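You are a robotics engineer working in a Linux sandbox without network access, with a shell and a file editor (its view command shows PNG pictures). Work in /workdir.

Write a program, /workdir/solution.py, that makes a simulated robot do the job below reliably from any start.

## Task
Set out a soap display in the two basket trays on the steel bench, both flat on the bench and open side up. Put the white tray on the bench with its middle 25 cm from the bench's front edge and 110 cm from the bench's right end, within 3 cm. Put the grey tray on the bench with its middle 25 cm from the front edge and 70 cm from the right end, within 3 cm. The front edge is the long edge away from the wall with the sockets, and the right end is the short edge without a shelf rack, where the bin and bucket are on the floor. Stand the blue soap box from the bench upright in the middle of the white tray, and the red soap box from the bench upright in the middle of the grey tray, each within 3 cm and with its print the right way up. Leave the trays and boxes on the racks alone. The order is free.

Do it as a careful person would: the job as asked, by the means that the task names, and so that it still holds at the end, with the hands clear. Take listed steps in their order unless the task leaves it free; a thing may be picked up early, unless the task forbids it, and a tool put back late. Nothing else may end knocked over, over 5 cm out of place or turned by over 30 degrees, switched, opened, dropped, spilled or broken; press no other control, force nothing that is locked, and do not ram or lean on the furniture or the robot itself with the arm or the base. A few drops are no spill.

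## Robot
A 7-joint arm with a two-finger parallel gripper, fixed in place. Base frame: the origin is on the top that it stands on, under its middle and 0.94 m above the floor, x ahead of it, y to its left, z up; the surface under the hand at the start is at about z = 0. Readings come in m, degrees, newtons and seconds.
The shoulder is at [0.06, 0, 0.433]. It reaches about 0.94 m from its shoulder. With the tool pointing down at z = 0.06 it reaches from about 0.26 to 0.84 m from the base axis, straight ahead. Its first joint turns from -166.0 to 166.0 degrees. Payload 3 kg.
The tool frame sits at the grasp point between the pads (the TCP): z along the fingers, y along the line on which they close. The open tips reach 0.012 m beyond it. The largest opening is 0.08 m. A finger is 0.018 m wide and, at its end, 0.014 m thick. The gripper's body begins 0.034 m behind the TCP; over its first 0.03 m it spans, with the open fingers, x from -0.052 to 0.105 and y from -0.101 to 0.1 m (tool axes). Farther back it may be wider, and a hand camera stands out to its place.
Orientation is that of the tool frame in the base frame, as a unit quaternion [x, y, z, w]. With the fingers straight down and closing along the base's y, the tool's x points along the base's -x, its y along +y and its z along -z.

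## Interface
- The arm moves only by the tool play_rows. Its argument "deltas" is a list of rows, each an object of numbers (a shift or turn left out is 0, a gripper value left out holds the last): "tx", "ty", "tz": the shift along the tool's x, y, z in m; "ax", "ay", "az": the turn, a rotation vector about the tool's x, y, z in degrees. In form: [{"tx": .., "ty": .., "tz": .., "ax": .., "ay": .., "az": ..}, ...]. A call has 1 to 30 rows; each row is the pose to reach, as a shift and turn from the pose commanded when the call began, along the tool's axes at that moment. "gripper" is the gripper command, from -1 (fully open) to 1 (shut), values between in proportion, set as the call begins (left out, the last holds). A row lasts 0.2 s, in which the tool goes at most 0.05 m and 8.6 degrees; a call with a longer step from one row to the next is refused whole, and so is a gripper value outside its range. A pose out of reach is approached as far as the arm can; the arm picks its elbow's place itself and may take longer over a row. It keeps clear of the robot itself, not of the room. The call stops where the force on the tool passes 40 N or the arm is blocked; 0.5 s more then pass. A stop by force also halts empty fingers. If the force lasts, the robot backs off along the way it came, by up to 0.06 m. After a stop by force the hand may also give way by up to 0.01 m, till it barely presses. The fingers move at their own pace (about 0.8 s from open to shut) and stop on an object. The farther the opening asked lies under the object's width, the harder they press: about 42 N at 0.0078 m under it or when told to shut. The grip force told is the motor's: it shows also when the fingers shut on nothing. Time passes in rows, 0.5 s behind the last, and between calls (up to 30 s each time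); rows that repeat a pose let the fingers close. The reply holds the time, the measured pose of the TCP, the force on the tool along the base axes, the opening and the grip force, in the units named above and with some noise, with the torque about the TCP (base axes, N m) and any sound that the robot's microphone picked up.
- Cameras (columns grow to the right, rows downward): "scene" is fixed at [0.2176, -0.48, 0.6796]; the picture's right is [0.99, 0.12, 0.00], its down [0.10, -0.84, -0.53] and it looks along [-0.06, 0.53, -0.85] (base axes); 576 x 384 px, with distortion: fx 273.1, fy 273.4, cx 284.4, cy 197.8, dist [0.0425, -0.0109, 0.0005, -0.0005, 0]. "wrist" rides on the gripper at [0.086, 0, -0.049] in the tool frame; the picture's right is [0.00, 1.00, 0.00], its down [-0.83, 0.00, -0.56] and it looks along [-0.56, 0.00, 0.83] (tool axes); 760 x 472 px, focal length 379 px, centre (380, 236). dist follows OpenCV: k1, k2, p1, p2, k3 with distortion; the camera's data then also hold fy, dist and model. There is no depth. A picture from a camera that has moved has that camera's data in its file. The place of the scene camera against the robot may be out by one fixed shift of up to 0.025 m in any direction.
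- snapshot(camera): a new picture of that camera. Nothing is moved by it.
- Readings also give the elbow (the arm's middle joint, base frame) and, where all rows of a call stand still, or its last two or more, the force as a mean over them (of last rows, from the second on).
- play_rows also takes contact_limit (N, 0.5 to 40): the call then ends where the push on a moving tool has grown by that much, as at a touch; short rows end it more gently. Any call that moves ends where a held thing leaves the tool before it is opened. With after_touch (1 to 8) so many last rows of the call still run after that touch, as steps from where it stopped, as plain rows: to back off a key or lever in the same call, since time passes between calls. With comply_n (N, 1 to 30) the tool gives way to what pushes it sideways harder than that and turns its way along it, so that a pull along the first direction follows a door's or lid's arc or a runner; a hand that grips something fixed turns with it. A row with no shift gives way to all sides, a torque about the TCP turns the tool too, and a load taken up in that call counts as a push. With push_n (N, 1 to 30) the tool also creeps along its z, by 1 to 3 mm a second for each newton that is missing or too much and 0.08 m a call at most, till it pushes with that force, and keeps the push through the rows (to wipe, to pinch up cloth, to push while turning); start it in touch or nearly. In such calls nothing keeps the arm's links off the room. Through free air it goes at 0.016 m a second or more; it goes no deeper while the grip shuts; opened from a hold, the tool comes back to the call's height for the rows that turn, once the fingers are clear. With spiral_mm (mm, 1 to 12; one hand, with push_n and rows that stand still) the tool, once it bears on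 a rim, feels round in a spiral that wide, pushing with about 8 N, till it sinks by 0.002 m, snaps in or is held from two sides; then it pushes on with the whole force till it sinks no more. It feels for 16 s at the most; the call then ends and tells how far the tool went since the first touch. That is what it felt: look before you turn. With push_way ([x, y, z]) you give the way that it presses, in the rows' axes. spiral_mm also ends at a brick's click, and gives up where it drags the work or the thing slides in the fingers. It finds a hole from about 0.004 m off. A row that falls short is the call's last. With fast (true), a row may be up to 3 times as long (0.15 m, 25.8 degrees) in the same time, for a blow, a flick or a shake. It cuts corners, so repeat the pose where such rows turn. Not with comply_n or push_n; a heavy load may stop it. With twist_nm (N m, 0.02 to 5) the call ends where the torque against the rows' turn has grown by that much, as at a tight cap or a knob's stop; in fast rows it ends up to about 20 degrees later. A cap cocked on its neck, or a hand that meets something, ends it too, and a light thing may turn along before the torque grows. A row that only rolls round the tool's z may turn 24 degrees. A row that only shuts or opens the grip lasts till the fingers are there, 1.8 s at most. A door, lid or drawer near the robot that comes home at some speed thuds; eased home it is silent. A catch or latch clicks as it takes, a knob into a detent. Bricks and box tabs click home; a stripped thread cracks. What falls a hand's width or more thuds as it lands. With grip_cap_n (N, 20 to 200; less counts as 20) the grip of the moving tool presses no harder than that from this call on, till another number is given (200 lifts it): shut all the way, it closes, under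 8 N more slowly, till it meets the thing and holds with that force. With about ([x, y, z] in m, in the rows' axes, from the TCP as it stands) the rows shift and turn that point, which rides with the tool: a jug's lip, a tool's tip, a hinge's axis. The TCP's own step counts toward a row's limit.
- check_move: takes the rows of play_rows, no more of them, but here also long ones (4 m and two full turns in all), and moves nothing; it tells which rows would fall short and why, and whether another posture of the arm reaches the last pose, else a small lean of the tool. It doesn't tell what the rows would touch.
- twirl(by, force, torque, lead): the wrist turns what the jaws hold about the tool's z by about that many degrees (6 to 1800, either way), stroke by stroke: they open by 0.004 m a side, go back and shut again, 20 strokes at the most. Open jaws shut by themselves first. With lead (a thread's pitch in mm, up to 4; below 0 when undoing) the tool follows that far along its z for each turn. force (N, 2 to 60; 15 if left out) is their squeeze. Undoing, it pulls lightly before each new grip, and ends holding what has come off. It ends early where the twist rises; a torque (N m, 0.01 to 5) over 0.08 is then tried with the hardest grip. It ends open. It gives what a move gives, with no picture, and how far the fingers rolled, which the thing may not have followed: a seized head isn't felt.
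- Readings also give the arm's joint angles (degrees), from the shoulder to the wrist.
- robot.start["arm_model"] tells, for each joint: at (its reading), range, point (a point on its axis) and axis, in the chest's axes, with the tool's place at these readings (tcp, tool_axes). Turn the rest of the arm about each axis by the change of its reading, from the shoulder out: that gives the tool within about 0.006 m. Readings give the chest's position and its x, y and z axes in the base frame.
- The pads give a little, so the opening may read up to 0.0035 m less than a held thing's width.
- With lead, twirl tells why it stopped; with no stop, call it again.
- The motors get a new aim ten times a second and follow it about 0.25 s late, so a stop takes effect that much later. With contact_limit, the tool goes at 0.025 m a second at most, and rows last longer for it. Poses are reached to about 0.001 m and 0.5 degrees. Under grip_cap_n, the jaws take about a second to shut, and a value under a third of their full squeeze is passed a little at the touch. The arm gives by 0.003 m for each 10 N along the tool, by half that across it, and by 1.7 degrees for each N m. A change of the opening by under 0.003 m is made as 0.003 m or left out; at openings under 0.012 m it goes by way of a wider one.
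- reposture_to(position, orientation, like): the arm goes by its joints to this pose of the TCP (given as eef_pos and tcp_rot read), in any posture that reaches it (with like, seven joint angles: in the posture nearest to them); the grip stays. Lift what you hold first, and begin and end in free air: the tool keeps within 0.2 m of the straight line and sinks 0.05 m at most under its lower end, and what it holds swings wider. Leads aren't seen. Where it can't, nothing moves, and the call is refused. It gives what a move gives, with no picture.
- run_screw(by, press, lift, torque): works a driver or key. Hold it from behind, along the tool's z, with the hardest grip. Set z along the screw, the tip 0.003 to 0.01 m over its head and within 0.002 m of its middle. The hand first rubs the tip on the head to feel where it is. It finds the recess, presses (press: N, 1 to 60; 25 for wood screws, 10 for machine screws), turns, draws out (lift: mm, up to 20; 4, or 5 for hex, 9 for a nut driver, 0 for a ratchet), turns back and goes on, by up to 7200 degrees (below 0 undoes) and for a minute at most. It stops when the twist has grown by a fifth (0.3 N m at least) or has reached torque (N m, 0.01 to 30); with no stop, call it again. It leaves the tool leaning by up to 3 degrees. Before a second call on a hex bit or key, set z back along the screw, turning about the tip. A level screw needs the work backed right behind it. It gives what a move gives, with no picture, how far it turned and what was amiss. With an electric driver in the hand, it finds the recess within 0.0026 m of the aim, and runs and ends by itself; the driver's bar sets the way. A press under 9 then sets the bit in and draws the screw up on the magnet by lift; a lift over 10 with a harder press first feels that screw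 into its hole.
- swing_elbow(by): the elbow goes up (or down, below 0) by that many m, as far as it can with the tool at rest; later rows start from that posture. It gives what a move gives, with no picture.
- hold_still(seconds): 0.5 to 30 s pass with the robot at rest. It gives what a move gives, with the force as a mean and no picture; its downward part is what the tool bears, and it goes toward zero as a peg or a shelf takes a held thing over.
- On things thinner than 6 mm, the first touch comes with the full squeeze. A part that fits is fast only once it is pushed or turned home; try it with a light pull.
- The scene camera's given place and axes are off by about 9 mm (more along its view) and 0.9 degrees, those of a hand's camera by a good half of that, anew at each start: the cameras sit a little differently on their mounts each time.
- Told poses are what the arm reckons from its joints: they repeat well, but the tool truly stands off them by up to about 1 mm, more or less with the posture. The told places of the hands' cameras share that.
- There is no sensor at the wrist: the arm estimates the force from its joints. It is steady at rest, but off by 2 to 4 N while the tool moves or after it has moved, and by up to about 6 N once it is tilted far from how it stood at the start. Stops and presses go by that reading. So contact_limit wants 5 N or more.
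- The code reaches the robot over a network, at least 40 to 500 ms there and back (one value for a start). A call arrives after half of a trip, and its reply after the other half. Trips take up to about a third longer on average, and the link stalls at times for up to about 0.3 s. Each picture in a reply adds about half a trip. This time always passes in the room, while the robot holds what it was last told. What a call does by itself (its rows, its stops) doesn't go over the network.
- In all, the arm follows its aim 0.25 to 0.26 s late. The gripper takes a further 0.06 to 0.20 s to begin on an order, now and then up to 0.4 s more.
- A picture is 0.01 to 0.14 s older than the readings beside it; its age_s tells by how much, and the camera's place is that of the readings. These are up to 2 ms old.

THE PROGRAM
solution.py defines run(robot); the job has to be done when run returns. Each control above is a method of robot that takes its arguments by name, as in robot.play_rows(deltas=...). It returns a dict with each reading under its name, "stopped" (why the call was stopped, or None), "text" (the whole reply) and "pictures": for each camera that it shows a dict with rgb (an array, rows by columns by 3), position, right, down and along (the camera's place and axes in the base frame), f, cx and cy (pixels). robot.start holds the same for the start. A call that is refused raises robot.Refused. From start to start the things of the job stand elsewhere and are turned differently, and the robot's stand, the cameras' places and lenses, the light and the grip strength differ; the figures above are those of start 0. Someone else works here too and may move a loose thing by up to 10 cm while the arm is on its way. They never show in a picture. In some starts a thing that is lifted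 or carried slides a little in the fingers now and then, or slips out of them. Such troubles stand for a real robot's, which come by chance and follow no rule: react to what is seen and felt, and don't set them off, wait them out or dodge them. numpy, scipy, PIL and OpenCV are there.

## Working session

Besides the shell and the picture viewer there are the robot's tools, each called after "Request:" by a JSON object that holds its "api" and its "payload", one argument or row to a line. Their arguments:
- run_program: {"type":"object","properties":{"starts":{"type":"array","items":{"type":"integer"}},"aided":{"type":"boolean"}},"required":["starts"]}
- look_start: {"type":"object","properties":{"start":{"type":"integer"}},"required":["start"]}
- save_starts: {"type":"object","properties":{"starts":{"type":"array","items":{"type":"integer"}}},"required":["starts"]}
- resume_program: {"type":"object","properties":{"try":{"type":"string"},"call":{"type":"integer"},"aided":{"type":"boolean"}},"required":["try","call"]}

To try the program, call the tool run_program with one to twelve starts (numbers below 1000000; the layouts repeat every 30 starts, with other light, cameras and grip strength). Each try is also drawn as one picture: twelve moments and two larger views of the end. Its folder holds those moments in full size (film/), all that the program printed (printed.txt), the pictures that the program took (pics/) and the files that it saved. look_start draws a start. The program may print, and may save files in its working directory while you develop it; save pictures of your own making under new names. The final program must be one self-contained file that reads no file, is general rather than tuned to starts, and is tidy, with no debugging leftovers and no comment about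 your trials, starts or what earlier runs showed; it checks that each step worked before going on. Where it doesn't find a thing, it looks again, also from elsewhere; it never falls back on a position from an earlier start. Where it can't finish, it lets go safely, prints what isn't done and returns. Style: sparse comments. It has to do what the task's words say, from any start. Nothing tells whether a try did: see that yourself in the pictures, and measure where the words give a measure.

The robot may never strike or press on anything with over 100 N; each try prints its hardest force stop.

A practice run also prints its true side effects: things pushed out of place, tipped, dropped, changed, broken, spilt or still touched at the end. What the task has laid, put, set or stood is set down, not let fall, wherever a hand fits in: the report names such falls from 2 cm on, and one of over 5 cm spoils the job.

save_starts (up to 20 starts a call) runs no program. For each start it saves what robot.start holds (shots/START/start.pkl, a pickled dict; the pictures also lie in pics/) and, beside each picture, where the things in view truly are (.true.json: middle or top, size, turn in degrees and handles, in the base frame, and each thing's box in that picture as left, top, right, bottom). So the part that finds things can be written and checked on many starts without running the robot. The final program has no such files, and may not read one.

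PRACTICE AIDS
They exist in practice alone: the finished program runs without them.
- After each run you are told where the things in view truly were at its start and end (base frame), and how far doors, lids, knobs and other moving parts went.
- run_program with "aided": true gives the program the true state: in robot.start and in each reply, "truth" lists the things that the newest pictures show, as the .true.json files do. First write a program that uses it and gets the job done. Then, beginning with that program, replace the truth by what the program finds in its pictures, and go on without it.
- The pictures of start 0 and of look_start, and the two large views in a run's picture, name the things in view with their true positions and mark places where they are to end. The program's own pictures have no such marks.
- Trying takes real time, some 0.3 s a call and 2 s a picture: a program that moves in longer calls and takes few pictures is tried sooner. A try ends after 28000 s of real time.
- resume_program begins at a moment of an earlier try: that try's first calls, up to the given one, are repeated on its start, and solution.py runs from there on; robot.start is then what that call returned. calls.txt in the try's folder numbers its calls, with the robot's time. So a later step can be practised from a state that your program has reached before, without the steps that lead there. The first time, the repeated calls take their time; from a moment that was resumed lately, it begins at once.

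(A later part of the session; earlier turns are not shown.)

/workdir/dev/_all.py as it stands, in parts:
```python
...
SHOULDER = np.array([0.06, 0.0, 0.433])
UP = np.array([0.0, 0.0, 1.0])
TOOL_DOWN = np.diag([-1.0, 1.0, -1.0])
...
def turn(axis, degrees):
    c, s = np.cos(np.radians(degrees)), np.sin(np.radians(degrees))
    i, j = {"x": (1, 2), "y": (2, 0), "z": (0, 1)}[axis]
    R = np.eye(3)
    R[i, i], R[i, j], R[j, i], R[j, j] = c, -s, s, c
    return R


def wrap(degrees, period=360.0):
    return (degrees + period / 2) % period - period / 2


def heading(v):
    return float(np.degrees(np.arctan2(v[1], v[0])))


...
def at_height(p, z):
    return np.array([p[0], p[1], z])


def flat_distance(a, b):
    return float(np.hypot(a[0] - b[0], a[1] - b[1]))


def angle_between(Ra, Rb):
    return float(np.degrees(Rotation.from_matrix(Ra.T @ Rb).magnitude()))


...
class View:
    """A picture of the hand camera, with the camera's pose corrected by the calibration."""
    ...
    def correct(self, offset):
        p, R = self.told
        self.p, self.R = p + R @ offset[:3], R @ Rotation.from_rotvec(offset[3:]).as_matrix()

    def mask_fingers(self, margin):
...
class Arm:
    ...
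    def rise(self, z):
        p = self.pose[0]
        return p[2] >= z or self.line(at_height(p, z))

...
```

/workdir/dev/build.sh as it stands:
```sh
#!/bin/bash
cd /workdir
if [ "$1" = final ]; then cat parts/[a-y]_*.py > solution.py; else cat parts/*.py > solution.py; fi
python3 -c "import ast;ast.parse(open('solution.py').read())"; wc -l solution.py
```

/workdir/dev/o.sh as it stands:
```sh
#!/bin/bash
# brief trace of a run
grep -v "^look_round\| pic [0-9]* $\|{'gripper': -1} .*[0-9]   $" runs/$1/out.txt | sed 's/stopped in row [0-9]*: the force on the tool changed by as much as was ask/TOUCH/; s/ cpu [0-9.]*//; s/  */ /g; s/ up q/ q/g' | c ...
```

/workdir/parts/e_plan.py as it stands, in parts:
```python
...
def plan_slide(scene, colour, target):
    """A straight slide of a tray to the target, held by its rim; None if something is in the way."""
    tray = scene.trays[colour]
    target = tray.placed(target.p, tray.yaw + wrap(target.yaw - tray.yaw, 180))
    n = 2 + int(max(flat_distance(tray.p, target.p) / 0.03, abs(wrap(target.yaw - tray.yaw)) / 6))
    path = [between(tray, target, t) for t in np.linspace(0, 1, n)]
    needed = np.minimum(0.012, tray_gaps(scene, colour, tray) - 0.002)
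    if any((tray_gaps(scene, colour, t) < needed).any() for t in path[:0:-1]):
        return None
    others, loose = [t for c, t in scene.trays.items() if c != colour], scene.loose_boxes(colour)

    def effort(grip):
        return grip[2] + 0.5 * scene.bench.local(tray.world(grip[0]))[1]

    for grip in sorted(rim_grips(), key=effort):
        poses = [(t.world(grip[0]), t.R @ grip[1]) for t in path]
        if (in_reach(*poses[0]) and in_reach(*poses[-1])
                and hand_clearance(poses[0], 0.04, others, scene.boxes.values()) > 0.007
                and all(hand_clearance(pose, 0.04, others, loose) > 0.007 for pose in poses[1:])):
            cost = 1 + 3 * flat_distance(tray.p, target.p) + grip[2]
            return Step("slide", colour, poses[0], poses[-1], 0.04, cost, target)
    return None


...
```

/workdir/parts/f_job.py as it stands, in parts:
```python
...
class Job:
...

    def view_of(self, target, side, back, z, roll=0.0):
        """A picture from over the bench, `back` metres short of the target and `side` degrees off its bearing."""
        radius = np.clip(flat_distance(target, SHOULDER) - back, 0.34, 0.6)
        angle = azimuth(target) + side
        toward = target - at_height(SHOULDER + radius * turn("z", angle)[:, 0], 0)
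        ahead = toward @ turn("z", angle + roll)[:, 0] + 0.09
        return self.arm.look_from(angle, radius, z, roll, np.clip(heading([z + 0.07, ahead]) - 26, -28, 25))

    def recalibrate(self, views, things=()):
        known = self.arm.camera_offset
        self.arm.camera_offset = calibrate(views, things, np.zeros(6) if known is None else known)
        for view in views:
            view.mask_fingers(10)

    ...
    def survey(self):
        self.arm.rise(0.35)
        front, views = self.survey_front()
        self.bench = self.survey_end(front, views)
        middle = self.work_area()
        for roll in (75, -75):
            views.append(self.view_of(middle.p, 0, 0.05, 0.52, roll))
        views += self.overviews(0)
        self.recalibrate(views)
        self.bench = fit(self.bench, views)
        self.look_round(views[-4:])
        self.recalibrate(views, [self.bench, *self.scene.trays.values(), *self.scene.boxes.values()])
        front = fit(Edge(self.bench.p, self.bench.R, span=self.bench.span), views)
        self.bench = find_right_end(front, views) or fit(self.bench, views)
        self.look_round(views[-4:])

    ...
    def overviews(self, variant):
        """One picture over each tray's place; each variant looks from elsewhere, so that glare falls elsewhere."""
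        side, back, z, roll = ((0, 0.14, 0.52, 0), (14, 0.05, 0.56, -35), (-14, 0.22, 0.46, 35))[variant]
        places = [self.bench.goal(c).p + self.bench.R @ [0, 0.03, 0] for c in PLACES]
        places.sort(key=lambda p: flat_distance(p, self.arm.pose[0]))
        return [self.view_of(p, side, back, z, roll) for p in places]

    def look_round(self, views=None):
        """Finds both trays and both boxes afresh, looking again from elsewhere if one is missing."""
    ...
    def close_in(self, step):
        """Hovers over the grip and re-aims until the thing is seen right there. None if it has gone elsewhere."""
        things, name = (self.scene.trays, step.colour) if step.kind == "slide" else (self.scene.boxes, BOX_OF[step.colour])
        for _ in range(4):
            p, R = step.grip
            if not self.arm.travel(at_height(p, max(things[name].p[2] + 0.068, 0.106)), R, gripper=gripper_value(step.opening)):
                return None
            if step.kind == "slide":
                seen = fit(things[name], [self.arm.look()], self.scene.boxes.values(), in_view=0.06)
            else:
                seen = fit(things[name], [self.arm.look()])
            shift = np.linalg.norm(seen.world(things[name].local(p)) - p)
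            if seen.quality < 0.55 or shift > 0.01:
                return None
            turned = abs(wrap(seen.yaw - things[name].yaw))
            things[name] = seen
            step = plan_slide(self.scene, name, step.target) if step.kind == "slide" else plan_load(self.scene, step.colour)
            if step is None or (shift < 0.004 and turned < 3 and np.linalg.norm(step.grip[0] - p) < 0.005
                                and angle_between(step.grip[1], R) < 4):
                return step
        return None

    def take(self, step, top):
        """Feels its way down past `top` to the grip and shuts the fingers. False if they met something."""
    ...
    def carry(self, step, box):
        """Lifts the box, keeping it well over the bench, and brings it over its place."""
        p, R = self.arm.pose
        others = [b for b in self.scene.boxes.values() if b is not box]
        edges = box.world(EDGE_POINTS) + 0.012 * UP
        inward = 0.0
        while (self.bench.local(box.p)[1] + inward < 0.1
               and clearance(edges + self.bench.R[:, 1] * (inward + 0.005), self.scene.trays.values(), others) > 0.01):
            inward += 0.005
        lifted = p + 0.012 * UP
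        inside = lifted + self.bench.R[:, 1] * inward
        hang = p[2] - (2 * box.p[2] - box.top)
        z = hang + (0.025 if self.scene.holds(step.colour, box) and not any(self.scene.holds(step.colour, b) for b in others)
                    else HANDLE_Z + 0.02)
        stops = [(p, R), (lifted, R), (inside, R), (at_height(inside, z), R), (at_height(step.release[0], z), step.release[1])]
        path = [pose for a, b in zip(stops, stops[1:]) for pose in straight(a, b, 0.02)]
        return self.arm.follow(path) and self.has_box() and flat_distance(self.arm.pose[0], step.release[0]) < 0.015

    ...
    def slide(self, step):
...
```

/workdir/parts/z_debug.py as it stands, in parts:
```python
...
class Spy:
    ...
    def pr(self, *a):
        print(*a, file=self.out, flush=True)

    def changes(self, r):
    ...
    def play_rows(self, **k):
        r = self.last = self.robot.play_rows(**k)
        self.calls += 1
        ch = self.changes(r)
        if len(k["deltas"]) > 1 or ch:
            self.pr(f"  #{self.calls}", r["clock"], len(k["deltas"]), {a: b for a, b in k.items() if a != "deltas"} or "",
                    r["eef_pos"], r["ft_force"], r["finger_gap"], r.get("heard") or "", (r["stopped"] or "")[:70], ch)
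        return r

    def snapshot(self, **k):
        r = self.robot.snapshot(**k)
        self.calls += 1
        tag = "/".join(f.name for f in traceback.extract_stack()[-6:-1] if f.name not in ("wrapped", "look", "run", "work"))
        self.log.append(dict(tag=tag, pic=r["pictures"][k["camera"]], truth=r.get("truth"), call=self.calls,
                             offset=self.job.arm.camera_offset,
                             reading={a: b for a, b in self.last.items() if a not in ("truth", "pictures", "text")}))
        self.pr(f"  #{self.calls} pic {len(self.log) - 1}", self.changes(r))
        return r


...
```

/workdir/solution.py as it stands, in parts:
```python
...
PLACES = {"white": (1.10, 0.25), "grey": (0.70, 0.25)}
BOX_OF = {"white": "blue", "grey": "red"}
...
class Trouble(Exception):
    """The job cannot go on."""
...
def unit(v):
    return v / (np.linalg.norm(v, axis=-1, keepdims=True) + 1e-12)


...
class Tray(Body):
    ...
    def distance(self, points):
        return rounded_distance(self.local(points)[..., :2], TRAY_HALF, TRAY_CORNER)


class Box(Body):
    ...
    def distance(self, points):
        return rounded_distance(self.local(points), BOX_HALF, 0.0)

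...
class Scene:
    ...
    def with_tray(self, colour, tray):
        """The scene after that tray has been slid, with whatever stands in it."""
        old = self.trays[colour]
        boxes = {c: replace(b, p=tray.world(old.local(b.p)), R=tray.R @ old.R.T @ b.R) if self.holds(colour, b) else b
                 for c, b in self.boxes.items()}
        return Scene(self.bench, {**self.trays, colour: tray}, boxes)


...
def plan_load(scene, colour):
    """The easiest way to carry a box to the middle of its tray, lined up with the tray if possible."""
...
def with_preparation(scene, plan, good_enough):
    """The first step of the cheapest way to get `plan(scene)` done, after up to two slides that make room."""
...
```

```bash
cd /workdir && cat > parts/d_arm.py <<'E'
# ---------------------------------------------------------------- the arm

def tool_axes(facing, tilt=0.0):
    """Fingers down, the camera looking toward `facing`; tilt swings the fingertips that way."""
    return turn("z", facing) @ turn("y", -tilt) @ TOOL_DOWN


def azimuth(p):
    return heading(p - SHOULDER)


def around_shoulder(angle, radius, z):
    return at_height(SHOULDER + radius * turn("z", angle)[:, 0], z)


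def wrist_roll(p, R):
    return wrap(heading(R[:, 1]) - 90 - azimuth(p))


def in_reach(p, R):
    flange = p - 0.207 * R[:, 2] - SHOULDER
    along = flange @ R[:, 2]
    stretch = np.hypot(along, np.linalg.norm(flange - along * R[:, 2]) - 0.088)
    return 0.225 < stretch < 0.708 and flat_distance(flange, (0, 0)) > 0.2 and abs(wrist_roll(p, R)) < 108


def free_air(p):
    """A point high over p, at an easy distance from the shoulder."""
    return around_shoulder(azimuth(p), np.clip(flat_distance(p, SHOULDER), 0.35, 0.68), max(p[2], 0.3))


def blend(Ra, Rb, t):
    return Ra @ Rotation.from_rotvec(Rotation.from_matrix(Ra.T @ Rb).as_rotvec() * t).as_matrix()


def straight(start, end, step):
    (pa, Ra), (pb, Rb) = start, end
    n = int(max(np.linalg.norm(pb - pa) / step, angle_between(Ra, Rb) / min(7.5, 250 * step))) + 1
    return [(pa + (pb - pa) * t, blend(Ra, Rb, t)) for t in np.arange(1, n + 1) / n]


def through(poses, step):
    return [pose for a, b in zip(poses, poses[1:]) for pose in straight(a, b, step)]


def gripper_value(opening):
    return float(np.clip(1 - opening / 0.04, -1, 1))


class Arm:
    def __init__(self, robot):
        self.robot = robot
        self.reading = robot.start
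        self.camera_offset = None

    @property
    def pose(self):
        return np.array(self.reading["eef_pos"]), Rotation.from_quat(self.reading["tcp_rot"]).as_matrix()

    @property
    def gap(self):
        return self.reading["finger_gap"]

    def is_at(self, p, R):
        return np.linalg.norm(self.pose[0] - p) < 0.008 and angle_between(self.pose[1], R) < 3

    def follow(self, poses, **options):
        """Runs through the poses and settles on the last. False if the call was stopped."""
        poses = poses + poses[-1:]
        while poses:
            p0, R0 = self.pose
            poses = straight(self.pose, poses[0], 0.048) + poses[1:]
            rows = [np.r_[R0.T @ (p - p0), Rotation.from_matrix(R0.T @ R).as_rotvec(degrees=True)] for p, R in poses[:30]]
            deltas = [dict(zip(("tx", "ty", "tz", "ax", "ay", "az"), map(float, row))) for row in rows]
            self.reading = self.robot.play_rows(deltas=deltas, **options)
            if self.reading["stopped"]:
                return False
            if len(poses) > 30 and np.linalg.norm(self.pose[0] - poses[29][0]) > 0.03:
                return False
            poses = poses[30:]
        return True

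    def line(self, p, R=None, step=0.04, **options):
        return self.follow(straight(self.pose, (p, self.pose[1] if R is None else R), step), **options)

    def withdraw(self):
        p = self.pose[0]
        return p[2] > 0.29 or self.line(free_air(p))

    def hop(self, p, R):
        """Through free air by the joints, into the posture with the elbow up."""
        like = [azimuth(p), 0.0, 0.0, 110.0, 0.0, 70.0, -wrist_roll(p, R)]
        try:
            self.reading = self.robot.reposture_to(position=p.tolist(), like=like,
                                                   orientation=Rotation.from_matrix(R).as_quat().tolist())
        except self.robot.Refused:
            self.line(p, R)

    def travel(self, p, R, **options):
        """Up, round the shoulder and down to a pose. True once there."""
        if not self.withdraw():
            return False
        start, over = azimuth(self.pose[0]), free_air(p)
        for angle in np.linspace(start, azimuth(p), int(abs(azimuth(p) - start) / 75) + 2)[1:-1]:
            self.hop(around_shoulder(angle, 0.45, 0.5), tool_axes(angle))
        self.hop(over, R)
        if np.linalg.norm(self.pose[0] - over) < 0.05 and p[2] < over[2]:
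            self.follow(through([self.pose, (p + 0.025 * UP, R), (p, R)], 0.035), **options)
        return self.is_at(p, R)

    def grip(self, opening):
        self.reading = self.robot.play_rows(deltas=[{}] * 5, gripper=gripper_value(opening))

    def look(self):
        self.reading = self.robot.play_rows(deltas=[{}])
        view = View(self.robot.snapshot(camera="wrist")["pictures"]["wrist"], *self.pose, self.gap)
        if self.camera_offset is not None:
            view.correct(self.camera_offset)
            view.mask_fingers(8)
        return view

    def look_from(self, angle, radius, z, roll, tilt):
        if self.gap < 0.075 and self.withdraw():
            self.grip(0.08)
        self.travel(around_shoulder(angle, radius, z), tool_axes(angle + roll, tilt))
        return self.look()


E
python3 - <<'E'
def sub(f,a,b,n=1):
    s=open(f).read(); assert s.count(a)>=1,(f,a); open(f,'w').write(s.replace(a,b) if n==0 else s.replace(a,b,n))
sub('parts/f_job.py','        self.arm.rise(0.35)\n','')
sub('parts/f_job.py','at_height(SHOULDER + radius * turn("z", angle)[:, 0], 0)','around_shoulder(angle, radius, 0)')
sub('parts/f_job.py','np.clip(flat_distance(target, SHOULDER) - back, 0.34, 0.6)','np.clip(flat_distance(target, SHOULDER) - back, 0.35, 0.6)')
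sub('parts/f_job.py','''            if not self.arm.travel(at_height(p, max(things[name].p[2] + 0.068, 0.106)), R, gripper=gripper_value(step.opening)):
                return None
''','''            hover = at_height(p, max(things[name].p[2] + 0.068, 0.106))
            near = np.linalg.norm(self.arm.pose[0] - hover) < 0.03 and angle_between(self.arm.pose[1], R) < 15
            if not (self.arm.line if near else self.arm.travel)(hover, R, gripper=gripper_value(step.opening)):
                return None
''')
sub('parts/f_job.py','''        path = [pose for a, b in zip(stops, stops[1:]) for pose in straight(a, b, 0.02)]
        return self.arm.follow(path) and''','''        return self.arm.follow(through(stops, 0.02)) and''')
sub('parts/e_plan.py','''        if (in_reach(*poses[0]) and in_reach(*poses[-1])
''','''        if (all(in_reach(p + z * UP, R) for p, R in (poses[0], poses[-1]) for z in (0, 0.07))
''')
sub('parts/z_debug.py','''    def snapshot(self''','''    def reposture_to(self, **k):
        try:
            r = self.last = self.robot.reposture_to(**k)
        except self.Refused as e:
            self.pr("  REFUSED", str(e)[:200], np.round(k["position"], 3), np.round(k["like"]))
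            raise
        self.calls += 1
        self.pr(f"  #{self.calls} hop", r["clock"], r["eef_pos"], np.round(r["joint angles"]).astype(int).tolist(), r["stopped"] or "", self.changes(r))
        return r

    def snapshot(self''')
sub('parts/z_debug.py','r["finger_gap"], r.get("heard")','r["finger_gap"], "j3", round(r["joint angles"][2]), r.get("heard")')
E
sed -i 's/| pic \[0-9\]\* \$/| pic [0-9]* $\\| hop .*\\]  $/' dev/o.sh; cat dev/o.sh; dev/build.sh; python3 dev/t8.py | grep -v True
```

```text
#!/bin/bash
# brief trace of a run
grep -v "^look_round\| pic [0-9]* $\| hop .*\]  $\|{'gripper': -1} .*[0-9]   $" runs/$1/out.txt | sed 's/stopped in row [0-9]*: the force on the tool changed by as much as was ask/TOUCH/; s/ cpu [0-9.]*//; s/  */ /g; s/ up q/ q/g' | cut -c1-${2:-190}
1161 solution.py
```

Request:
{"api": "run_program", "payload": {
  "starts": [6,20,24],
  "aided": true
}}

```text
start 6: the program ran to its end; ended at 742 s after 443 calls; force stops 0; side effects: soap was dropped, not set down; soap box was let fall 9 cm into its place; picture: runs/011_start6/film.png
truly, at the start (base frame, m): basket tray middle [0.725, 0.491, 0.038], turned -125.0 degrees; stocking bench top top [0.634, 0.247, 0.0], turned -135.0 degrees; basket tray middle [0.386, 0.212, 0.038], turned -145.0 degrees; soap box middle [0.457, 0.61, 0.038], turned -135.0 degrees; tray top [0.725, 0.491, 0.003], turned -125.0 degrees; soap box middle [0.257, 0.469, 0.038], turned -135.0 degrees; grey tray top [0.386, 0.212, 0.003], turned -145.0 degrees
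truly, at the end (base frame, m): basket tray middle [0.667, 0.561, 0.038], turned -136.0 degrees; stocking bench top top [0.634, 0.247, 0.0], turned -135.0 degrees; basket tray middle [0.362, 0.263, 0.038], turned -137.0 degrees; soap box middle [0.666, 0.56, 0.041], turned -137.0 degrees; soap box middle [0.313, 0.35, 0.041], turned -137.0 degrees; grey tray top [0.362, 0.263, 0.003], turned -137.0 degrees
truly, parts that move: print key slides from 0 (shut) to 3 (open) mm: -0 at the start, -0 to -0 on the way, -0 at the end; printer switch turns from 8 (shut) to -8 (open) degrees: 8 at the start, 8 to 8 on the way, 8 at the end; price checker switch turns from 8 (shut) to -8 (open) degrees: 8 at the start, 8 to 8 on the way, 8 at the end; printer lid turns from 0 (shut) to 100 (open) degrees: -0 at the start, -0 to -0 on the way, -0 at the end; kitchen scale tare button slides from 0 (shut) to 2 (open) mm: -0 at the start, -0 to -0 on the way, -0 at the end
Not done: the grey tray is not in its place; the red box has not been stood in the middle of the grey tray

start 20: the program ran to its end; ended at 185 s after 108 calls; force stops 0; side effects: none; picture: runs/011_start20/film.png
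truly, at the start (base frame, m): basket tray middle [0.363, 0.204, 0.038], turned 10.0 degrees; stocking bench top top [0.577, 0.323, 0.0], turned 0.0 degrees; basket tray middle [0.81, 0.182, 0.038], turned -10.0 degrees; soap box middle [0.421, -0.027, 0.038], turned 0.0 degrees; tray top [0.363, 0.204, 0.003], turned 10.0 degrees; soap box middle [0.669, -0.049, 0.038], turned 0.0 degrees; grey tray top [0.81, 0.182, 0.003], turned -10.0 degrees
truly, at the end (base frame, m): basket tray middle [0.338, 0.12, 0.038], turned 1.0 degrees; stocking bench top top [0.577, 0.323, 0.0], turned 0.0 degrees; basket tray middle [0.725, 0.123, 0.038], turned -1.0 degrees; soap box middle [0.339, 0.119, 0.041], turned 0.0 degrees; soap box middle [0.725, 0.122, 0.041], turned -1.0 degrees
truly, parts that move: price checker switch turns from 8 (shut) to -8 (open) degrees: 8 at the start, 8 to 8 on the way, 8 at the end; kitchen scale tare button slides from 0 (shut) to 2 (open) mm: -0 at the start, -0 to -0 on the way, -0 at the end; print key slides from 0 (shut) to 3 (open) mm: -0 at the start, -0 to -0 on the way, -0 at the end; printer switch turns from 8 (shut) to -8 (open) degrees: 8 at the start, 8 to 8 on the way, 8 at the end
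Done: both trays are in place, each with its box upright in the middle.

start 24: the program ran to its end; ended at 147 s after 88 calls; force stops 1, the hardest at 40 N; side effects: none; picture: runs/011_start24/film.png
truly, at the start (base frame, m): basket tray middle [0.404, -0.748, 0.038], turned 145.0 degrees; stocking bench top top [0.212, -0.669, 0.0], turned 135.0 degrees; basket tray middle [0.086, -0.469, 0.038], turned 125.0 degrees; soap box middle [0.557, -0.574, 0.038], turned 135.0 degrees; tray top [0.404, -0.748, 0.003], turned 145.0 degrees; soap box middle [0.351, -0.308, 0.038], turned 135.0 degrees; grey tray top [0.086, -0.469, 0.003], turned 125.0 degrees
truly, at the end (base frame, m): basket tray middle [0.404, -0.748, 0.038], turned 145.0 degrees; stocking bench top top [0.212, -0.669, 0.0], turned 135.0 degrees; basket tray middle [0.086, -0.469, 0.038], turned 125.0 degrees; soap box middle [0.086, -0.471, 0.115], turned 125.0 degrees; tray top [0.404, -0.748, 0.003], turned 145.0 degrees; soap box middle [0.086, -0.47, 0.04], turned 125.0 degrees; grey tray top [0.086, -0.469, 0.003], turned 125.0 degrees
truly, parts that move: printer lid turns from 0 (shut) to 100 (open) degrees: -0 at the start, -0 to -0 on the way, -0 at the end; top drawer unit drawer slides from 0 (shut) to 465 (open) mm: 0 at the start, 0 to 0 on the way, 0 at the end
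Stopped: could not find the red box
Not done: the display could not be checked
```

```bash
cd /workdir && grep -c REFUSED runs/011*/out.txt; grep "hop" runs/011_start24/out.txt | head -14 | cut -c1-100; dev/o.sh 011_start24 | grep -v " hop "| tail -n +2 | cut -c1-200 | head -50
```

```text
runs/011_start20/out.txt:0
runs/011_start24/out.txt:0
runs/011_start6/out.txt:0
  #2 hop 3.7 [0.3358, -0.2315, 0.5802] [-40, -26, 0, 121, 0, 99, 0]  
  #5 hop 6.7 [0.4551, -0.1433, 0.5003] [-28, -18, 1, 126, 14, 84, 46]  
  #8 hop 9.8 [0.5106, 0.0002, 0.6003] [-3, -13, 2, 106, 0, 97, 0]  
  #11 hop 12.9 [0.4545, 0.1435, 0.4999] [26, -18, 0, 126, -14, 84, -46]  
  #14 hop 15.9 [0.3351, 0.232, 0.5801] [38, -26, 1, 121, 0, 99, 0]  
  #17 hop 20.4 [0.5001, -0.0954, 0.4996] [-13, -19, 1, 129, 1, 70, 0]  
  #18 hop 22.6 [0.254, -0.4061, 0.5003] [-64, -20, 0, 129, 0, 70, 0]  
  #19 hop 25.2 [-0.1196, -0.3571, 0.5499] [-122, -26, 0, 127, 11, 84, 63]  
  #22 hop 27.8 [-0.0808, -0.3958, 0.6] [-121, -25, 7, 119, 8, 86, 90]  
  #25 hop 33.8 [0.3269, -0.5378, 0.5197] [-50, 10, -10, 92, -13, 83, -69]  
  #28 hop 39.2 [0.3265, -0.5373, 0.5195] [-76, 10, 9, 92, 14, 83, 69]  
  #31 hop 42.8 [0.1847, -0.3267, 0.5201] [-68, -34, -1, 137, 0, 83, 1]  
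  #34 hop 45.9 [0.3781, -0.5089, 0.5197] [-60, 4, 2, 102, 0, 70, 0]  
  #37 hop 58.6 [0.351, -0.3103, 0.2996] [-52, -8, 6, 150, 2, 38, -3]  
 scene white [ 0.404 -0.75 0. ] 143.9 q0.74; grey [ 0.085 -0.473 0. ] -55.3 q0.88; blue [ 0.557 -0.575 0.039] 135.1 q0.88; red [ 0.351 -0.31 0.039] 134.9 q0.84
 scene white [ 0.405 -0.749 0. ] 144.5 q0.93; grey [ 0.088 -0.47 0. ] -55.1 q0.88; blue [ 0.557 -0.575 0.039] 135.1 q0.89; red [ 0.351 -0.31 0.039] 134.8 q0.83
survey None
 bench [-0.07 0.246 0. ] 135.1 q0.77 [array([ 0.5338, -0.7074, 0. ]), array([ 0.2503, -0.4253, 0. ])] [ 0.0028 0.0008 -0.0026 0.0125 -0.0052 0.0029]
next_step load:grey cost 0.0 grip [ 0.351 -0.31 0.049] tilt 0 to [ 0.088 -0.47 0.04 ]
 #38 60.7 7 {'gripper': -1.0} [0.3501, -0.3111, 0.1072] [0.3, 0.9, 0.8] 0.08 j3 2 
close_in load:grey cost 0.0 grip [ 0.352 -0.31 0.049] tilt 0 to [ 0.088 -0.47 0.04 ]
 #41 65.9 17 {'contact_limit': 8} [0.3523, -0.3103, 0.0486] [2.5, 0.2, 0.2] 0.08 j3 0 
 #42 67.9 5 {'gripper': 1.0} [0.3524, -0.3101, 0.0488] [2.6, -0.1, 0.8] 0.0589 j3 0 
take True
 #43 73.4 24 [0.0874, -0.4698, 0.1437] [1.7, -0.2, -0.2] 0.0589 j3 -1 [('soap', (0.086, -0.468, 0.132), 125.0, 0)]
carry True
 #44 74.3 1 [0.0875, -0.4698, 0.1437] [1.2, 0.2, 0.0] 0.0589 j3 -1 [('soap', (0.086, -0.468, 0.132), 125.0, 1)]
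 #46 76.4 6 [0.0876, -0.471, 0.0747] [2.2, -0.7, -2.7] 0.0589 j3 -1 [('soap', (0.086, -0.469, 0.063), 125.0, 0)]
 #47 79.1 14 {'contact_limit': 6} [0.088, -0.471, 0.0522] [2.4, -1.2, -1.1] 0.0589 j3 0 TOUCH [('soap', (0.087, -0.469, 0.041), 125.0, 0)]
lower True
 #48 81.2 5 {'gripper': -1.0} [0.088, -0.471, 0.0522] [2.9, -1.1, 1.7] 0.08 j3 0 
 #49 83.2 6 [0.0881, -0.471, 0.1249] [0.9, 0.3, 0.3] 0.08 j3 -1 
 #50 85.0 6 [0.0886, -0.471, 0.2995] [0.2, -1.2, 1.2] 0.08 j3 -4 
 scene white [ 0.405 -0.747 0. ] 144.9 q0.95; grey [ 0.087 -0.47 0. ] -55.2 q0.88; blue [ 0.557 -0.576 0.039] 134.7 q0.87; red [ 0.557 -0.576 0.039] 134.7 q0.87
next_step load:grey cost 0.0 grip [ 0.557 -0.576 0.048] tilt 0 to [ 0.087 -0.47 0.04 ]
 #58 98.0 8 {'gripper': -1.0} [0.5568, -0.5763, 0.1075] [0.2, 0.0, 2.1] 0.08 j3 -1 
close_in load:grey cost 0.0 grip [ 0.559 -0.576 0.048] tilt 0 to [ 0.087 -0.47 0.04 ]
 #61 103.2 17 {'contact_limit': 8} [0.5584, -0.5759, 0.0481] [0.4, 0.7, 1.4] 0.08 j3 -1 
 #62 105.3 5 {'gripper': 1.0} [0.5586, -0.5759, 0.0482] [1.5, -0.5, 1.1] 0.0589 j3 -1 
take True
 #63 112.0 30 [0.1247, -0.4785, 0.1436] [1.5, 0.0, -3.0] 0.0589 j3 -5 [('soap', (0.124, -0.477, 0.133), 126.0, 1)]
 #64 113.2 3 [0.0874, -0.4706, 0.1436] [1.4, 0.0, -1.9] 0.0589 j3 -6 [('soap', (0.086, -0.469, 0.133), 125.0, 0)]
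carry True
 #67 115.8 6 [0.0873, -0.4737, 0.1213] [1.7, 0.3, 0.9] 0.0589 j3 -4 stopped in row 5: the force on the tool passed its limit at 40 N (the [('soap', (0.086, -0.471, 0.115), 125.0, 0), ('soap'
lower False
 #68 118.3 5 {'gripper': -1.0} [0.0873, -0.4737, 0.1215] [2.1, 0.5, 1.5] 0.08 j3 -4 
 #69 119.8 4 [0.0871, -0.4731, 0.1503] [-0.1, -0.4, 2.2] 0.08 j3 -6 
 #70 121.5 5 [0.0875, -0.4732, 0.3002] [0.5, -0.7, -0.7] 0.08 j3 -11 
```

```bash
cd /workdir && dev/o.sh 011_start6 | grep "scene\|next_step\|None\|False\|left the\|thud" | cut -c1-170 | head -40
```

```text
 scene white [0.725 0.489 0. ] -125.1 q0.99; grey [0.387 0.21 0. ] 34.9 q0.96; blue [0.457 0.609 0.039] -135.0 q0.90; red [0.257 0.468 0.039] -134.9 q0.89
 scene white [0.725 0.49 0. ] -125.1 q0.99; grey [0.388 0.21 0. ] 34.9 q0.91; blue [0.458 0.609 0.039] -135.0 q0.89; red [0.257 0.468 0.039] -134.9 q0.90
survey None
next_step load:grey cost 0.0 grip [0.257 0.468 0.048] tilt 0 to [0.388 0.21 0.04 ]
close_in None
 scene white [0.725 0.489 0. ] -125.2 q0.98; grey [0.388 0.211 0. ] 34.6 q0.90; blue [0.458 0.609 0.039] -135.1 q0.88; red [0.283 0.393 0.039] -136.5 q0.84
next_step slide:grey cost 1.1 grip [0.468 0.095 0.054] tilt 0 to [0.409 0.19 0. ]
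 scene white [0.725 0.489 0. ] -125.2 q0.99; grey [0.409 0.19 0. ] -135.8 q0.93; blue [0.458 0.609 0.039] -135.0 q0.88; red [0.283 0.393 0.039] -136.6 q0.83
next_step load:grey cost 0.0 grip [0.283 0.393 0.048] tilt 0 to [0.409 0.19 0.04 ]
 #69 103.3 20 [0.3722, 0.2515, 0.1442] [-0.3, -0.5, -2.8] 0.0 j3 1 stopped in row 16: the held thing left the tool; the commanded pose is [('bask', (0.409, 0.188, 0.038),
carry False
 scene white [0.724 0.489 0. ] -125.1 q0.97; grey [0.41 0.187 0. ] -135.8 q0.91; blue [0.458 0.609 0.039] -135.0 q0.90; red [0.358 0.274 0.039] -135.2 q0.89
next_step slide:white cost 1.3 grip [0.58 0.53 0.054] tilt 0 to [0.682 0.447 0. ]
 scene white [0.672 0.436 0. ] -134.0 q0.96; grey [0.409 0.187 0. ] -135.8 q0.89; blue [0.457 0.609 0.039] -135.0 q0.88; red [0.358 0.273 0.039] -135.2 q0.90
next_step load:white cost 0.0 grip [0.457 0.609 0.048] tilt 0 to [0.672 0.436 0.04 ]
 #108 165.8 22 [0.486, 0.5834, 0.1435] [-0.3, 0.8, -2.3] 0.0 j3 1 stopped in row 9: the held thing left the tool; the commanded pose is [('soap', (0.478, 0.59, 0.038), -1
carry False
 scene white [0.672 0.436 0. ] -134.1 q0.95; grey [0.409 0.187 0. ] -135.8 q0.91; blue [0.478 0.589 0.039] -134.8 q0.88; red [0.358 0.274 0.039] -135.4 q0.91
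next_step load:white cost 0.0 grip [0.478 0.589 0.048] tilt 0 to [0.672 0.436 0.04 ]
 scene white [0.672 0.436 0. ] -134.0 q0.94; grey [0.41 0.187 0. ] -135.8 q0.91; blue [0.672 0.436 0.039] -134.4 q0.88; red [0.358 0.273 0.039] -135.2 q0.90
next_step slide:white cost 3.0 grip [0.508 0.469 0.054] tilt 0 to [0.668 0.566 0. ]
 scene white [0.667 0.556 0. ] 42.8 q1.00; grey [0.41 0.187 0. ] -135.8 q0.92; blue [0.667 0.556 0.039] 42.5 q0.97; red [0.358 0.273 0.039] -135.2 q0.90
next_step slide:white cost 2.6 grip [0.505 0.598 0.054] tilt 0 to [0.668 0.566 0. ]
 scene white [0.666 0.56 0. ] -136.1 q0.99; grey [0.41 0.187 0. ] -135.7 q0.93; blue [0.667 0.56 0.039] -136.5 q0.97; red [0.358 0.274 0.039] -135.4 q0.90
next_step slide:grey cost 1.3 grip [0.508 0.086 0.054] tilt 0 to [0.385 0.283 0. ]
 scene white [0.666 0.56 0. ] -136.1 q1.00; grey [0.384 0.283 0. ] -134.8 q0.91; blue [0.667 0.56 0.039] -136.5 q0.97; red [0.33 0.368 0.039] -134.9 q0.90
next_step slide:grey cost 2.2 grip [0.484 0.183 0.054] tilt 0 to [0.362 0.261 0. ]
 scene white [0.666 0.56 0. ] -136.1 q1.00; grey [0.365 0.265 0. ] 42.9 q0.87; blue [0.667 0.56 0.039] -136.5 q0.97; red [0.315 0.353 0.039] -137.0 q0.91
next_step slide:grey cost 1.1 grip [0.461 0.161 0.054] tilt 0 to [0.385 0.283 0. ]
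 scene white [0.666 0.559 0. ] -136.1 q1.00; grey [0.38 0.28 0. ] -133.5 q0.92; blue [0.667 0.56 0.039] -136.5 q0.97; red [0.325 0.365 0.039] -133.7 q0.89
next_step slide:grey cost 2.2 grip [0.483 0.183 0.054] tilt 0 to [0.359 0.259 0. ]
 scene white [0.666 0.56 0. ] -136.1 q1.00; grey [0.364 0.263 0. ] 42.8 q0.84; blue [0.667 0.56 0.039] -136.5 q0.97; red [0.314 0.351 0.039] 42.7 q0.87
next_step slide:grey cost 1.1 grip [0.459 0.16 0.054] tilt 0 to [0.385 0.283 0. ]
 scene white [0.666 0.56 0. ] -136.1 q1.00; grey [0.383 0.281 0. ] -133.5 q0.91; blue [0.667 0.56 0.039] -136.5 q0.97; red [0.327 0.366 0.039] -133.7 q0.91
next_step slide:grey cost 2.2 grip [0.485 0.184 0.054] tilt 0 to [0.361 0.26 0. ]
 scene white [0.666 0.56 0. ] -136.1 q1.00; grey [0.364 0.262 0. ] 42.8 q0.91; blue [0.667 0.56 0.039] -136.5 q0.97; red [0.313 0.35 0.039] 43.2 q0.90
next_step slide:grey cost 1.1 grip [0.46 0.158 0.054] tilt 0 to [0.385 0.283 0. ]
 scene white [0.666 0.56 0. ] -136.1 q0.99; grey [0.382 0.28 0. ] -133.5 q0.89; blue [0.667 0.56 0.039] -136.5 q0.96; red [0.326 0.365 0.039] -133.6 q0.90
next_step slide:grey cost 2.2 grip [0.484 0.183 0.054] tilt 0 to [0.361 0.259 0. ]
 scene white [0.666 0.56 0. ] -136.1 q0.99; grey [0.363 0.261 0. ] 42.9 q0.90; blue [0.667 0.56 0.039] -136.4 q0.97; red [0.312 0.35 0.039] -136.7 q0.87
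```

```bash
cd /workdir && python3 - <<'E'
def sub(f,a,b,n=1):
    s=open(f).read(); assert s.count(a)>=1,(f,a); open(f,'w').write(s.replace(a,b) if n==0 else s.replace(a,b,n))
s=open('parts/f_job.py').read()
a=s.index('    def view_of('); b=s.index('    def recalibrate')
s=s[:a]+'''    def view_of(self, target, bearing, back, z):
        """A picture of the target from `back` metres off, looking `bearing` degrees to the left of straight out."""
        way = turn("z", azimuth(target) + bearing)[:, 0]
        angle = azimuth(target - back * way)
        radius = np.clip(flat_distance(target - back * way, SHOULDER), 0.35, 0.62)
        toward = target - around_shoulder(angle, radius, 0) + 0.09 * way
        roll = np.clip(wrap(heading(toward + 0.1 * way) - angle), -100, 100)
        ahead = toward @ turn("z", angle + roll)[:, 0]
        return self.arm.look_from(angle, radius, z, roll, np.clip(heading([z + 0.05, ahead]) - 27, -28, 25))

    def views_round(self, target):
        return [self.view_of(target, bearing, 0.16, 0.32) for bearing in (-90, 0, 90)]

'''+s[b:]
open('parts/f_job.py','w').write(s)
sub('parts/f_job.py','''        for roll in (75, -75):
            views.append(self.view_of(middle.p, 0, 0.05, 0.52, roll))
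''','''        views += [self.view_of(middle.p, bearing, 0.05, 0.52) for bearing in (80, -80)]
''')
sub('parts/f_job.py','side, back, z, roll = ((0, 0.14, 0.52, 0), (14, 0.05, 0.56, -35), (-14, 0.22, 0.46, 35))[variant]','bearing, back, z = ((0, 0.14, 0.52), (-60, 0.14, 0.56), (45, 0.22, 0.46))[variant]')
sub('parts/f_job.py','self.view_of(p, side, back, z, roll) for p','self.view_of(p, bearing, back, z) for p')
E
cat > dev/collect.py <<'E'


def _collect(self):
    self.survey()
    rng = np.random.default_rng()
    for colour in sorted(PLACES, key=lambda c: flat_distance(self.scene.trays[c].p, SHOULDER)):
        for attempt in range(3):
            step = with_preparation(self.scene, lambda s: plan_load(s, colour), 4.0)
            if step is None or not (step := self.close_in(step)):
                self.look_round(); continue
            if step.kind == "slide":
                self.slide(step); self.scene = self.scene.with_tray(step.colour, step.target); continue
            box, tray = self.scene.boxes[BOX_OF[colour]], self.scene.trays[colour]
            self.take(step, box.top)
            p, R = self.arm.pose
            z = p[2] + 0.097
            want = rng.uniform(-0.03, 0.02)
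            ts = np.linspace(0, 1, 100)
            t = ts[np.argmin([abs(tray.distance(p + (step.release[0] - p) * t) - want) for t in ts])]
            q = at_height(p + (step.release[0] - p) * t, z)
            self.arm.follow(through([(p, R), (at_height(p, z), R), (q, blend(R, step.release[1], t))], 0.03))
            self.arm.line(q + 0.02 * unit(at_height(step.release[0], z) - q), step=0.02, gripper=-1)
            self.arm.withdraw()
            self.overviews(0)
            truth = [np.array(t["centre"]) for t in self.arm.robot.log[-1]["truth"] + self.arm.robot.log[-2]["truth"] if t["name"] == "soap box"]
            c = min(truth, key=lambda c: flat_distance(c, q))
            self.arm.robot.pr("DROPPED", colour, round(want, 3), c)
            self.views_round(at_height(c, 0))
            self.scene.boxes[BOX_OF[colour]] = replace(box, p=c)
            break
    raise Trouble("collected")


Job.work = _collect
E
dev/build.sh; cat dev/collect.py >> solution.py
```

```text
1165 solution.py
```

Request:
{"api": "run_program", "payload": {
  "starts": [2,3,5,7,8,10,12,16],
  "aided": true
}}

```text
start 2: the program ran to its end; ended at 141 s after 93 calls; force stops 0; side effects: soap tipped; soap was dropped, not set down; soap box was let fall 10 cm into its place; picture: runs/012_start2/film.png
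truly, at the start (base frame, m): basket tray middle [0.366, 0.257, 0.038], turned 10.0 degrees; stocking bench top top [0.627, 0.273, 0.0], turned 0.0 degrees; basket tray middle [0.821, 0.18, 0.038], turned -10.0 degrees; soap box middle [0.477, -0.019, 0.038], turned 0.0 degrees; tray top [0.366, 0.257, 0.003], turned 10.0 degrees; soap box middle [0.658, -0.136, 0.038], turned 0.0 degrees; grey tray top [0.821, 0.18, 0.003], turned -10.0 degrees
truly, at the end (base frame, m): basket tray middle [0.366, 0.257, 0.038], turned 10.0 degrees; stocking bench top top [0.627, 0.273, 0.0], turned 0.0 degrees; basket tray middle [0.821, 0.18, 0.038], turned -10.0 degrees; soap box middle [0.404, 0.18, 0.033], turned 4.0 degrees; soap box middle [0.705, -0.049, 0.038], turned -3.0 degrees; grey tray top [0.821, 0.18, 0.003], turned -10.0 degrees
truly, parts that move: top drawer unit drawer slides from 0 (shut) to 465 (open) mm: 0 at the start, 0 to 0 on the way, 0 at the end; second drawer unit drawer slides from 0 (shut) to 465 (open) mm: 0 at the start, 0 to 0 on the way, 0 at the end; price checker switch turns from 8 (shut) to -8 (open) degrees: 8 at the start, 8 to 8 on the way, 8 at the end
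Stopped: collected
Not done: the white tray is not in its place; the grey tray is not in its place; the blue box has not been stood in the middle of the white tray; the red box has not been stood in the middle of the grey tray

start 3: the program ran to its end; ended at 144 s after 82 calls; force stops 0; side effects: soap tipped; soap tipped; soap was dropped, not set down; soap was dropped, not set down; soap box was let fall 10 cm into its place; soap box was let fall 10 cm into its place; picture: runs/012_start3/film.png
truly, at the start (base frame, m): basket tray middle [0.353, 0.231, 0.038], turned 10.0 degrees; stocking bench top top [0.627, 0.273, 0.0], turned 0.0 degrees; basket tray middle [0.85, 0.22, 0.038], turned -10.0 degrees; soap box middle [0.428, -0.105, 0.038], turned 0.0 degrees; tray top [0.353, 0.231, 0.003], turned 10.0 degrees; soap box middle [0.681, -0.117, 0.038], turned 0.0 degrees; grey tray top [0.85, 0.22, 0.003], turned -10.0 degrees
truly, at the end (base frame, m): basket tray middle [0.353, 0.231, 0.038], turned 10.0 degrees; stocking bench top top [0.627, 0.273, 0.0], turned 0.0 degrees; basket tray middle [0.85, 0.221, 0.038], turned -10.0 degrees; soap box middle [0.378, 0.151, 0.033], turned 11.0 degrees; tray top [0.353, 0.231, 0.003], turned 10.0 degrees; soap box middle [0.794, 0.146, 0.033], turned -7.0 degrees; grey tray top [0.85, 0.221, 0.003], turned -10.0 degrees
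truly, parts that move: kitchen scale tare button slides from 0 (shut) to 2 (open) mm: -0 at the start, -0 to -0 on the way, -0 at the end
Stopped: collected
Not done: the white tray is not in its place; the grey tray is not in its place; the blue box has not been stood in the middle of the white tray; the red box has not been stood in the middle of the grey tray

start 5: the program ran to its end; ended at 121 s after 82 calls; force stops 0; side effects: soap tipped; soap tipped; soap was dropped, not set down; soap was dropped, not set down; soap box was let fall 10 cm into its place; soap box was let fall 10 cm into its place; picture: runs/012_start5/film.png
truly, at the start (base frame, m): basket tray middle [0.373, 0.166, 0.038], turned 10.0 degrees; stocking bench top top [0.627, 0.273, 0.0], turned 0.0 degrees; basket tray middle [0.86, 0.144, 0.038], turned -10.0 degrees; soap box middle [0.42, -0.12, 0.038], turned 0.0 degrees; tray top [0.373, 0.166, 0.003], turned 10.0 degrees; soap box middle [0.669, -0.117, 0.038], turned 0.0 degrees; grey tray top [0.86, 0.144, 0.003], turned -10.0 degrees
truly, at the end (base frame, m): basket tray middle [0.373, 0.166, 0.038], turned 10.0 degrees; stocking bench top top [0.627, 0.273, 0.0], turned 0.0 degrees; basket tray middle [0.86, 0.144, 0.038], turned -10.0 degrees; soap box middle [0.387, 0.082, 0.033], turned 7.0 degrees; tray top [0.373, 0.166, 0.003], turned 10.0 degrees; soap box middle [0.756, -0.043, 0.03], turned -4.0 degrees; grey tray top [0.86, 0.144, 0.003], turned -10.0 degrees
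truly, parts that move: kitchen scale tare button slides from 0 (shut) to 2 (open) mm: -0 at the start, -0 to -0 on the way, -0 at the end
Stopped: collected
Not done: the white tray is not in its place; the grey tray is not in its place; the blue box has not been stood in the middle of the white tray; the red box has not been stood in the middle of the grey tray

start 7: the program ran to its end; ended at 142 s after 93 calls; force stops 0; side effects: soap tipped; soap tipped; soap was dropped, not set down; soap was dropped, not set down; soap box was let fall 10 cm into its place; soap box was let fall 9 cm into its place; picture: runs/012_start7/film.png
truly, at the start (base frame, m): basket tray middle [0.871, -0.292, 0.038], turned -170.0 degrees; stocking bench top top [0.623, -0.323, 0.0], turned 180.0 degrees; basket tray middle [0.409, -0.208, 0.038], turned 170.0 degrees; soap box middle [0.778, 0.102, 0.038], turned 180.0 degrees; tray top [0.871, -0.292, 0.003], turned -170.0 degrees; soap box middle [0.533, 0.069, 0.038], turned 180.0 degrees; grey tray top [0.409, -0.208, 0.003], turned 170.0 degrees; printer switch middle [0.355, -0.573, 0.08], turned to 8.0 degrees (shut 8.0, open -8.0); label printer middle [0.39, -0.603, 0.038], turned 180.0 degrees; printer lid middle [0.39, -0.673, 0.082], turned to -0.0 degrees (shut 0.0, open 100.0); price checker switch middle [0.628, -0.545, 0.06], turned to 8.0 degrees (shut 8.0, open -8.0); microfibre cloth middle [-0.031, -0.276, 0.018], its own corners [[0.088, -0.312, 0.004], [-0.059, -0.37, 0.003], [-0.102, -0.21, 0.003], [-0.008, -0.223, 0.032]], 33% lying open
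truly, at the end (base frame, m): basket tray middle [0.812, -0.168, 0.038], turned -179.0 degrees; stocking bench top top [0.623, -0.323, 0.0], turned 180.0 degrees; basket tray middle [0.41, -0.204, 0.038], turned 170.0 degrees; soap box middle [0.791, -0.083, 0.033], turned -178.0 degrees; tray top [0.812, -0.168, 0.003], turned -179.0 degrees; soap box middle [0.449, -0.173, 0.033], turned 175.0 degrees; price checker switch middle [0.628, -0.545, 0.06], turned to 8.0 degrees (shut 8.0, open -8.0)
truly, parts that move: printer switch turns from 8 (shut) to -8 (open) degrees: 8 at the start, 8 to 8 on the way, 8 at the end; printer lid turns from 0 (shut) to 100 (open) degrees: -0 at the start, -0 to -0 on the way, -0 at the end; price checker switch turns from 8 (shut) to -8 (open) degrees: 8 at the start, 8 to 8 on the way, 8 at the end; print key slides from 0 (shut) to 3 (open) mm: -0 at the start, -0 to -0 on the way, -0 at the end; top drawer unit drawer slides from 0 (shut) to 465 (open) mm: 0 at the start, 0 to 0 on the way, 0 at the end
Stopped: collected
Not done: the white tray is not in its place; the grey tray is not in its place; the blue box has not been stood in the middle of the white tray; the red box has not been stood in the middle of the grey tray

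start 8: the program ran to its end; ended at 144 s after 91 calls; force stops 0; side effects: soap tipped; soap was dropped, not set down; soap box was let fall 10 cm into its place; picture: runs/012_start8/film.png
truly, at the start (base frame, m): basket tray middle [0.401, 0.196, 0.038], turned 10.0 degrees; stocking bench top top [0.677, 0.323, 0.0], turned 0.0 degrees; basket tray middle [0.899, 0.175, 0.038], turned -10.0 degrees; soap box middle [0.447, -0.042, 0.038], turned 0.0 degrees; tray top [0.401, 0.196, 0.003], turned 10.0 degrees; soap box middle [0.812, -0.063, 0.038], turned 0.0 degrees; grey tray top [0.899, 0.175, 0.003], turned -10.0 degrees
truly, at the end (base frame, m): basket tray middle [0.401, 0.196, 0.038], turned 10.0 degrees; stocking bench top top [0.677, 0.323, 0.0], turned 0.0 degrees; basket tray middle [0.81, 0.179, 0.038], turned -1.0 degrees; soap box middle [0.418, 0.117, 0.033], turned 8.0 degrees; tray top [0.401, 0.196, 0.003], turned 10.0 degrees; soap box middle [0.757, -0.043, 0.038], turned 0.0 degrees; grey tray top [0.81, 0.179, 0.003], turned -1.0 degrees
truly, parts that move: top drawer unit drawer slides from 0 (shut) to 465 (open) mm: 0 at the start, 0 to 0 on the way, 0 at the end
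Stopped: could not find the blue box
Not done: the display could not be checked

start 10: the program ran to its end; ended at 171 s after 112 calls; force stops 0; side effects: soap tipped; soap was dropped, not set down; soap was dropped, not set down; soap box was let fall 10 cm into its place; soap box was let fall 9 cm into its place; picture: runs/012_start10/film.png
truly, at the start (base frame, m): basket tray middle [0.371, -0.114, 0.038], turned -35.0 degrees; stocking bench top top [0.707, -0.25, 0.0], turned -45.0 degrees; basket tray middle [0.762, -0.462, 0.038], turned -55.0 degrees; soap box middle [0.273, -0.395, 0.038], turned -45.0 degrees; tray top [0.371, -0.114, 0.003], turned -35.0 degrees; soap box middle [0.49, -0.599, 0.038], turned -45.0 degrees; grey tray top [0.762, -0.462, 0.003], turned -55.0 degrees; kitchen scale tare button middle [0.558, 0.233, 0.019], slid to -0.0 (shut 0.0, open 0.002); price checker middle [0.799, 0.043, 0.095], turned -45.0 degrees; kitchen scale middle [0.58, 0.332, 0.009], turned -45.0 degrees; price checker switch middle [0.86, -0.09, 0.06], turned to 8.0 degrees (shut 8.0, open -8.0)
truly, at the end (base frame, m): basket tray middle [0.371, -0.115, 0.038], turned -35.0 degrees; stocking bench top top [0.707, -0.25, 0.0], turned -45.0 degrees; basket tray middle [0.662, -0.452, 0.038], turned -45.0 degrees; soap box middle [0.36, -0.206, 0.033], turned -40.0 degrees; soap box middle [0.574, -0.485, 0.041], turned -45.0 degrees
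truly, parts that move: kitchen scale tare button slides from 0 (shut) to 2 (open) mm: -0 at the start, -0 to -0 on the way, -0 at the end; price checker switch turns from 8 (shut) to -8 (open) degrees: 8 at the start, 8 to 8 on the way, 8 at the end; top drawer unit drawer slides from 0 (shut) to 465 (open) mm: 0 at the start, 0 to 0 on the way, 0 at the end
Stopped: collected
Not done: the white tray is not in its place; the grey tray is not in its place; the blue box has not been stood in the middle of the white tray; the red box has not been stood in the middle of the grey tray

start 12: the program ran to its end; ended at 150 s after 92 calls; force stops 0; side effects: soap tipped; soap tipped; soap was dropped, not set down; soap box was let fall 10 cm into its place; picture: runs/012_start12/film.png
truly, at the start (base frame, m): basket tray middle [0.78, 0.475, 0.038], turned -125.0 degrees; stocking bench top top [0.669, 0.212, 0.0], turned -135.0 degrees; basket tray middle [0.444, 0.122, 0.038], turned -145.0 degrees; soap box middle [0.494, 0.579, 0.038], turned -135.0 degrees; tray top [0.78, 0.475, 0.003], turned -125.0 degrees; soap box middle [0.326, 0.405, 0.038], turned -135.0 degrees; grey tray top [0.444, 0.122, 0.003], turned -145.0 degrees
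truly, at the end (base frame, m): basket tray middle [0.715, 0.413, 0.038], turned -134.0 degrees; basket tray middle [0.444, 0.122, 0.038], turned -145.0 degrees; soap box middle [0.557, 0.536, 0.03], turned -135.0 degrees; tray top [0.715, 0.413, 0.003], turned -134.0 degrees; soap box middle [0.426, 0.204, 0.033], turned -139.0 degrees; grey tray top [0.444, 0.122, 0.003], turned -145.0 degrees
truly, parts that move: print key slides from 0 (shut) to 3 (open) mm: -0 at the start, -0 to -0 on the way, -0 at the end; printer switch turns from 8 (shut) to -8 (open) degrees: 8 at the start, 8 to 8 on the way, 8 at the end; price checker switch turns from 8 (shut) to -8 (open) degrees: 8 at the start, 8 to 8 on the way, 8 at the end; printer lid turns from 0 (shut) to 100 (open) degrees: -0 at the start, -0 to -0 on the way, -0 at the end
Stopped: collected
Not done: the white tray is not in its place; the grey tray is not in its place; the blue box has not been stood in the middle of the white tray; the red box has not been stood in the middle of the grey tray

start 16: the program ran to its end; ended at 138 s after 93 calls; force stops 0; side effects: soap tipped; soap tipped; soap was dropped, not set down; soap was dropped, not set down; soap box was let fall 10 cm into its place; soap box was let fall 10 cm into its place; picture: runs/012_start16/film.png
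truly, at the start (base frame, m): basket tray middle [0.374, 0.233, 0.038], turned 10.0 degrees; stocking bench top top [0.627, 0.273, 0.0], turned 0.0 degrees; basket tray middle [0.857, 0.088, 0.038], turned -10.0 degrees; soap box middle [0.446, -0.038, 0.038], turned 0.0 degrees; tray top [0.374, 0.233, 0.003], turned 10.0 degrees; soap box middle [0.673, -0.133, 0.038], turned 0.0 degrees; grey tray top [0.857, 0.088, 0.003], turned -10.0 degrees
truly, at the end (base frame, m): basket tray middle [0.379, 0.225, 0.038], turned 9.0 degrees; stocking bench top top [0.627, 0.273, 0.0], turned 0.0 degrees; basket tray middle [0.857, 0.087, 0.038], turned -10.0 degrees; soap box middle [0.405, 0.202, 0.033], turned 26.0 degrees; tray top [0.379, 0.225, 0.003], turned 9.0 degrees; soap box middle [0.769, 0.02, 0.033], turned -8.0 degrees; grey tray top [0.857, 0.087, 0.003], turned -10.0 degrees
truly, parts that move: kitchen scale tare button slides from 0 (shut) to 2 (open) mm: -0 at the start, -0 to -0 on the way, -0 at the end; price checker switch turns from 8 (shut) to -8 (open) degrees: 8 at the start, 8 to 8 on the way, 8 at the end
Stopped: collected
Not done: the white tray is not in its place; the grey tray is not in its place; the blue box has not been stood in the middle of the white tray; the red box has not been stood in the middle of the grey tray
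```

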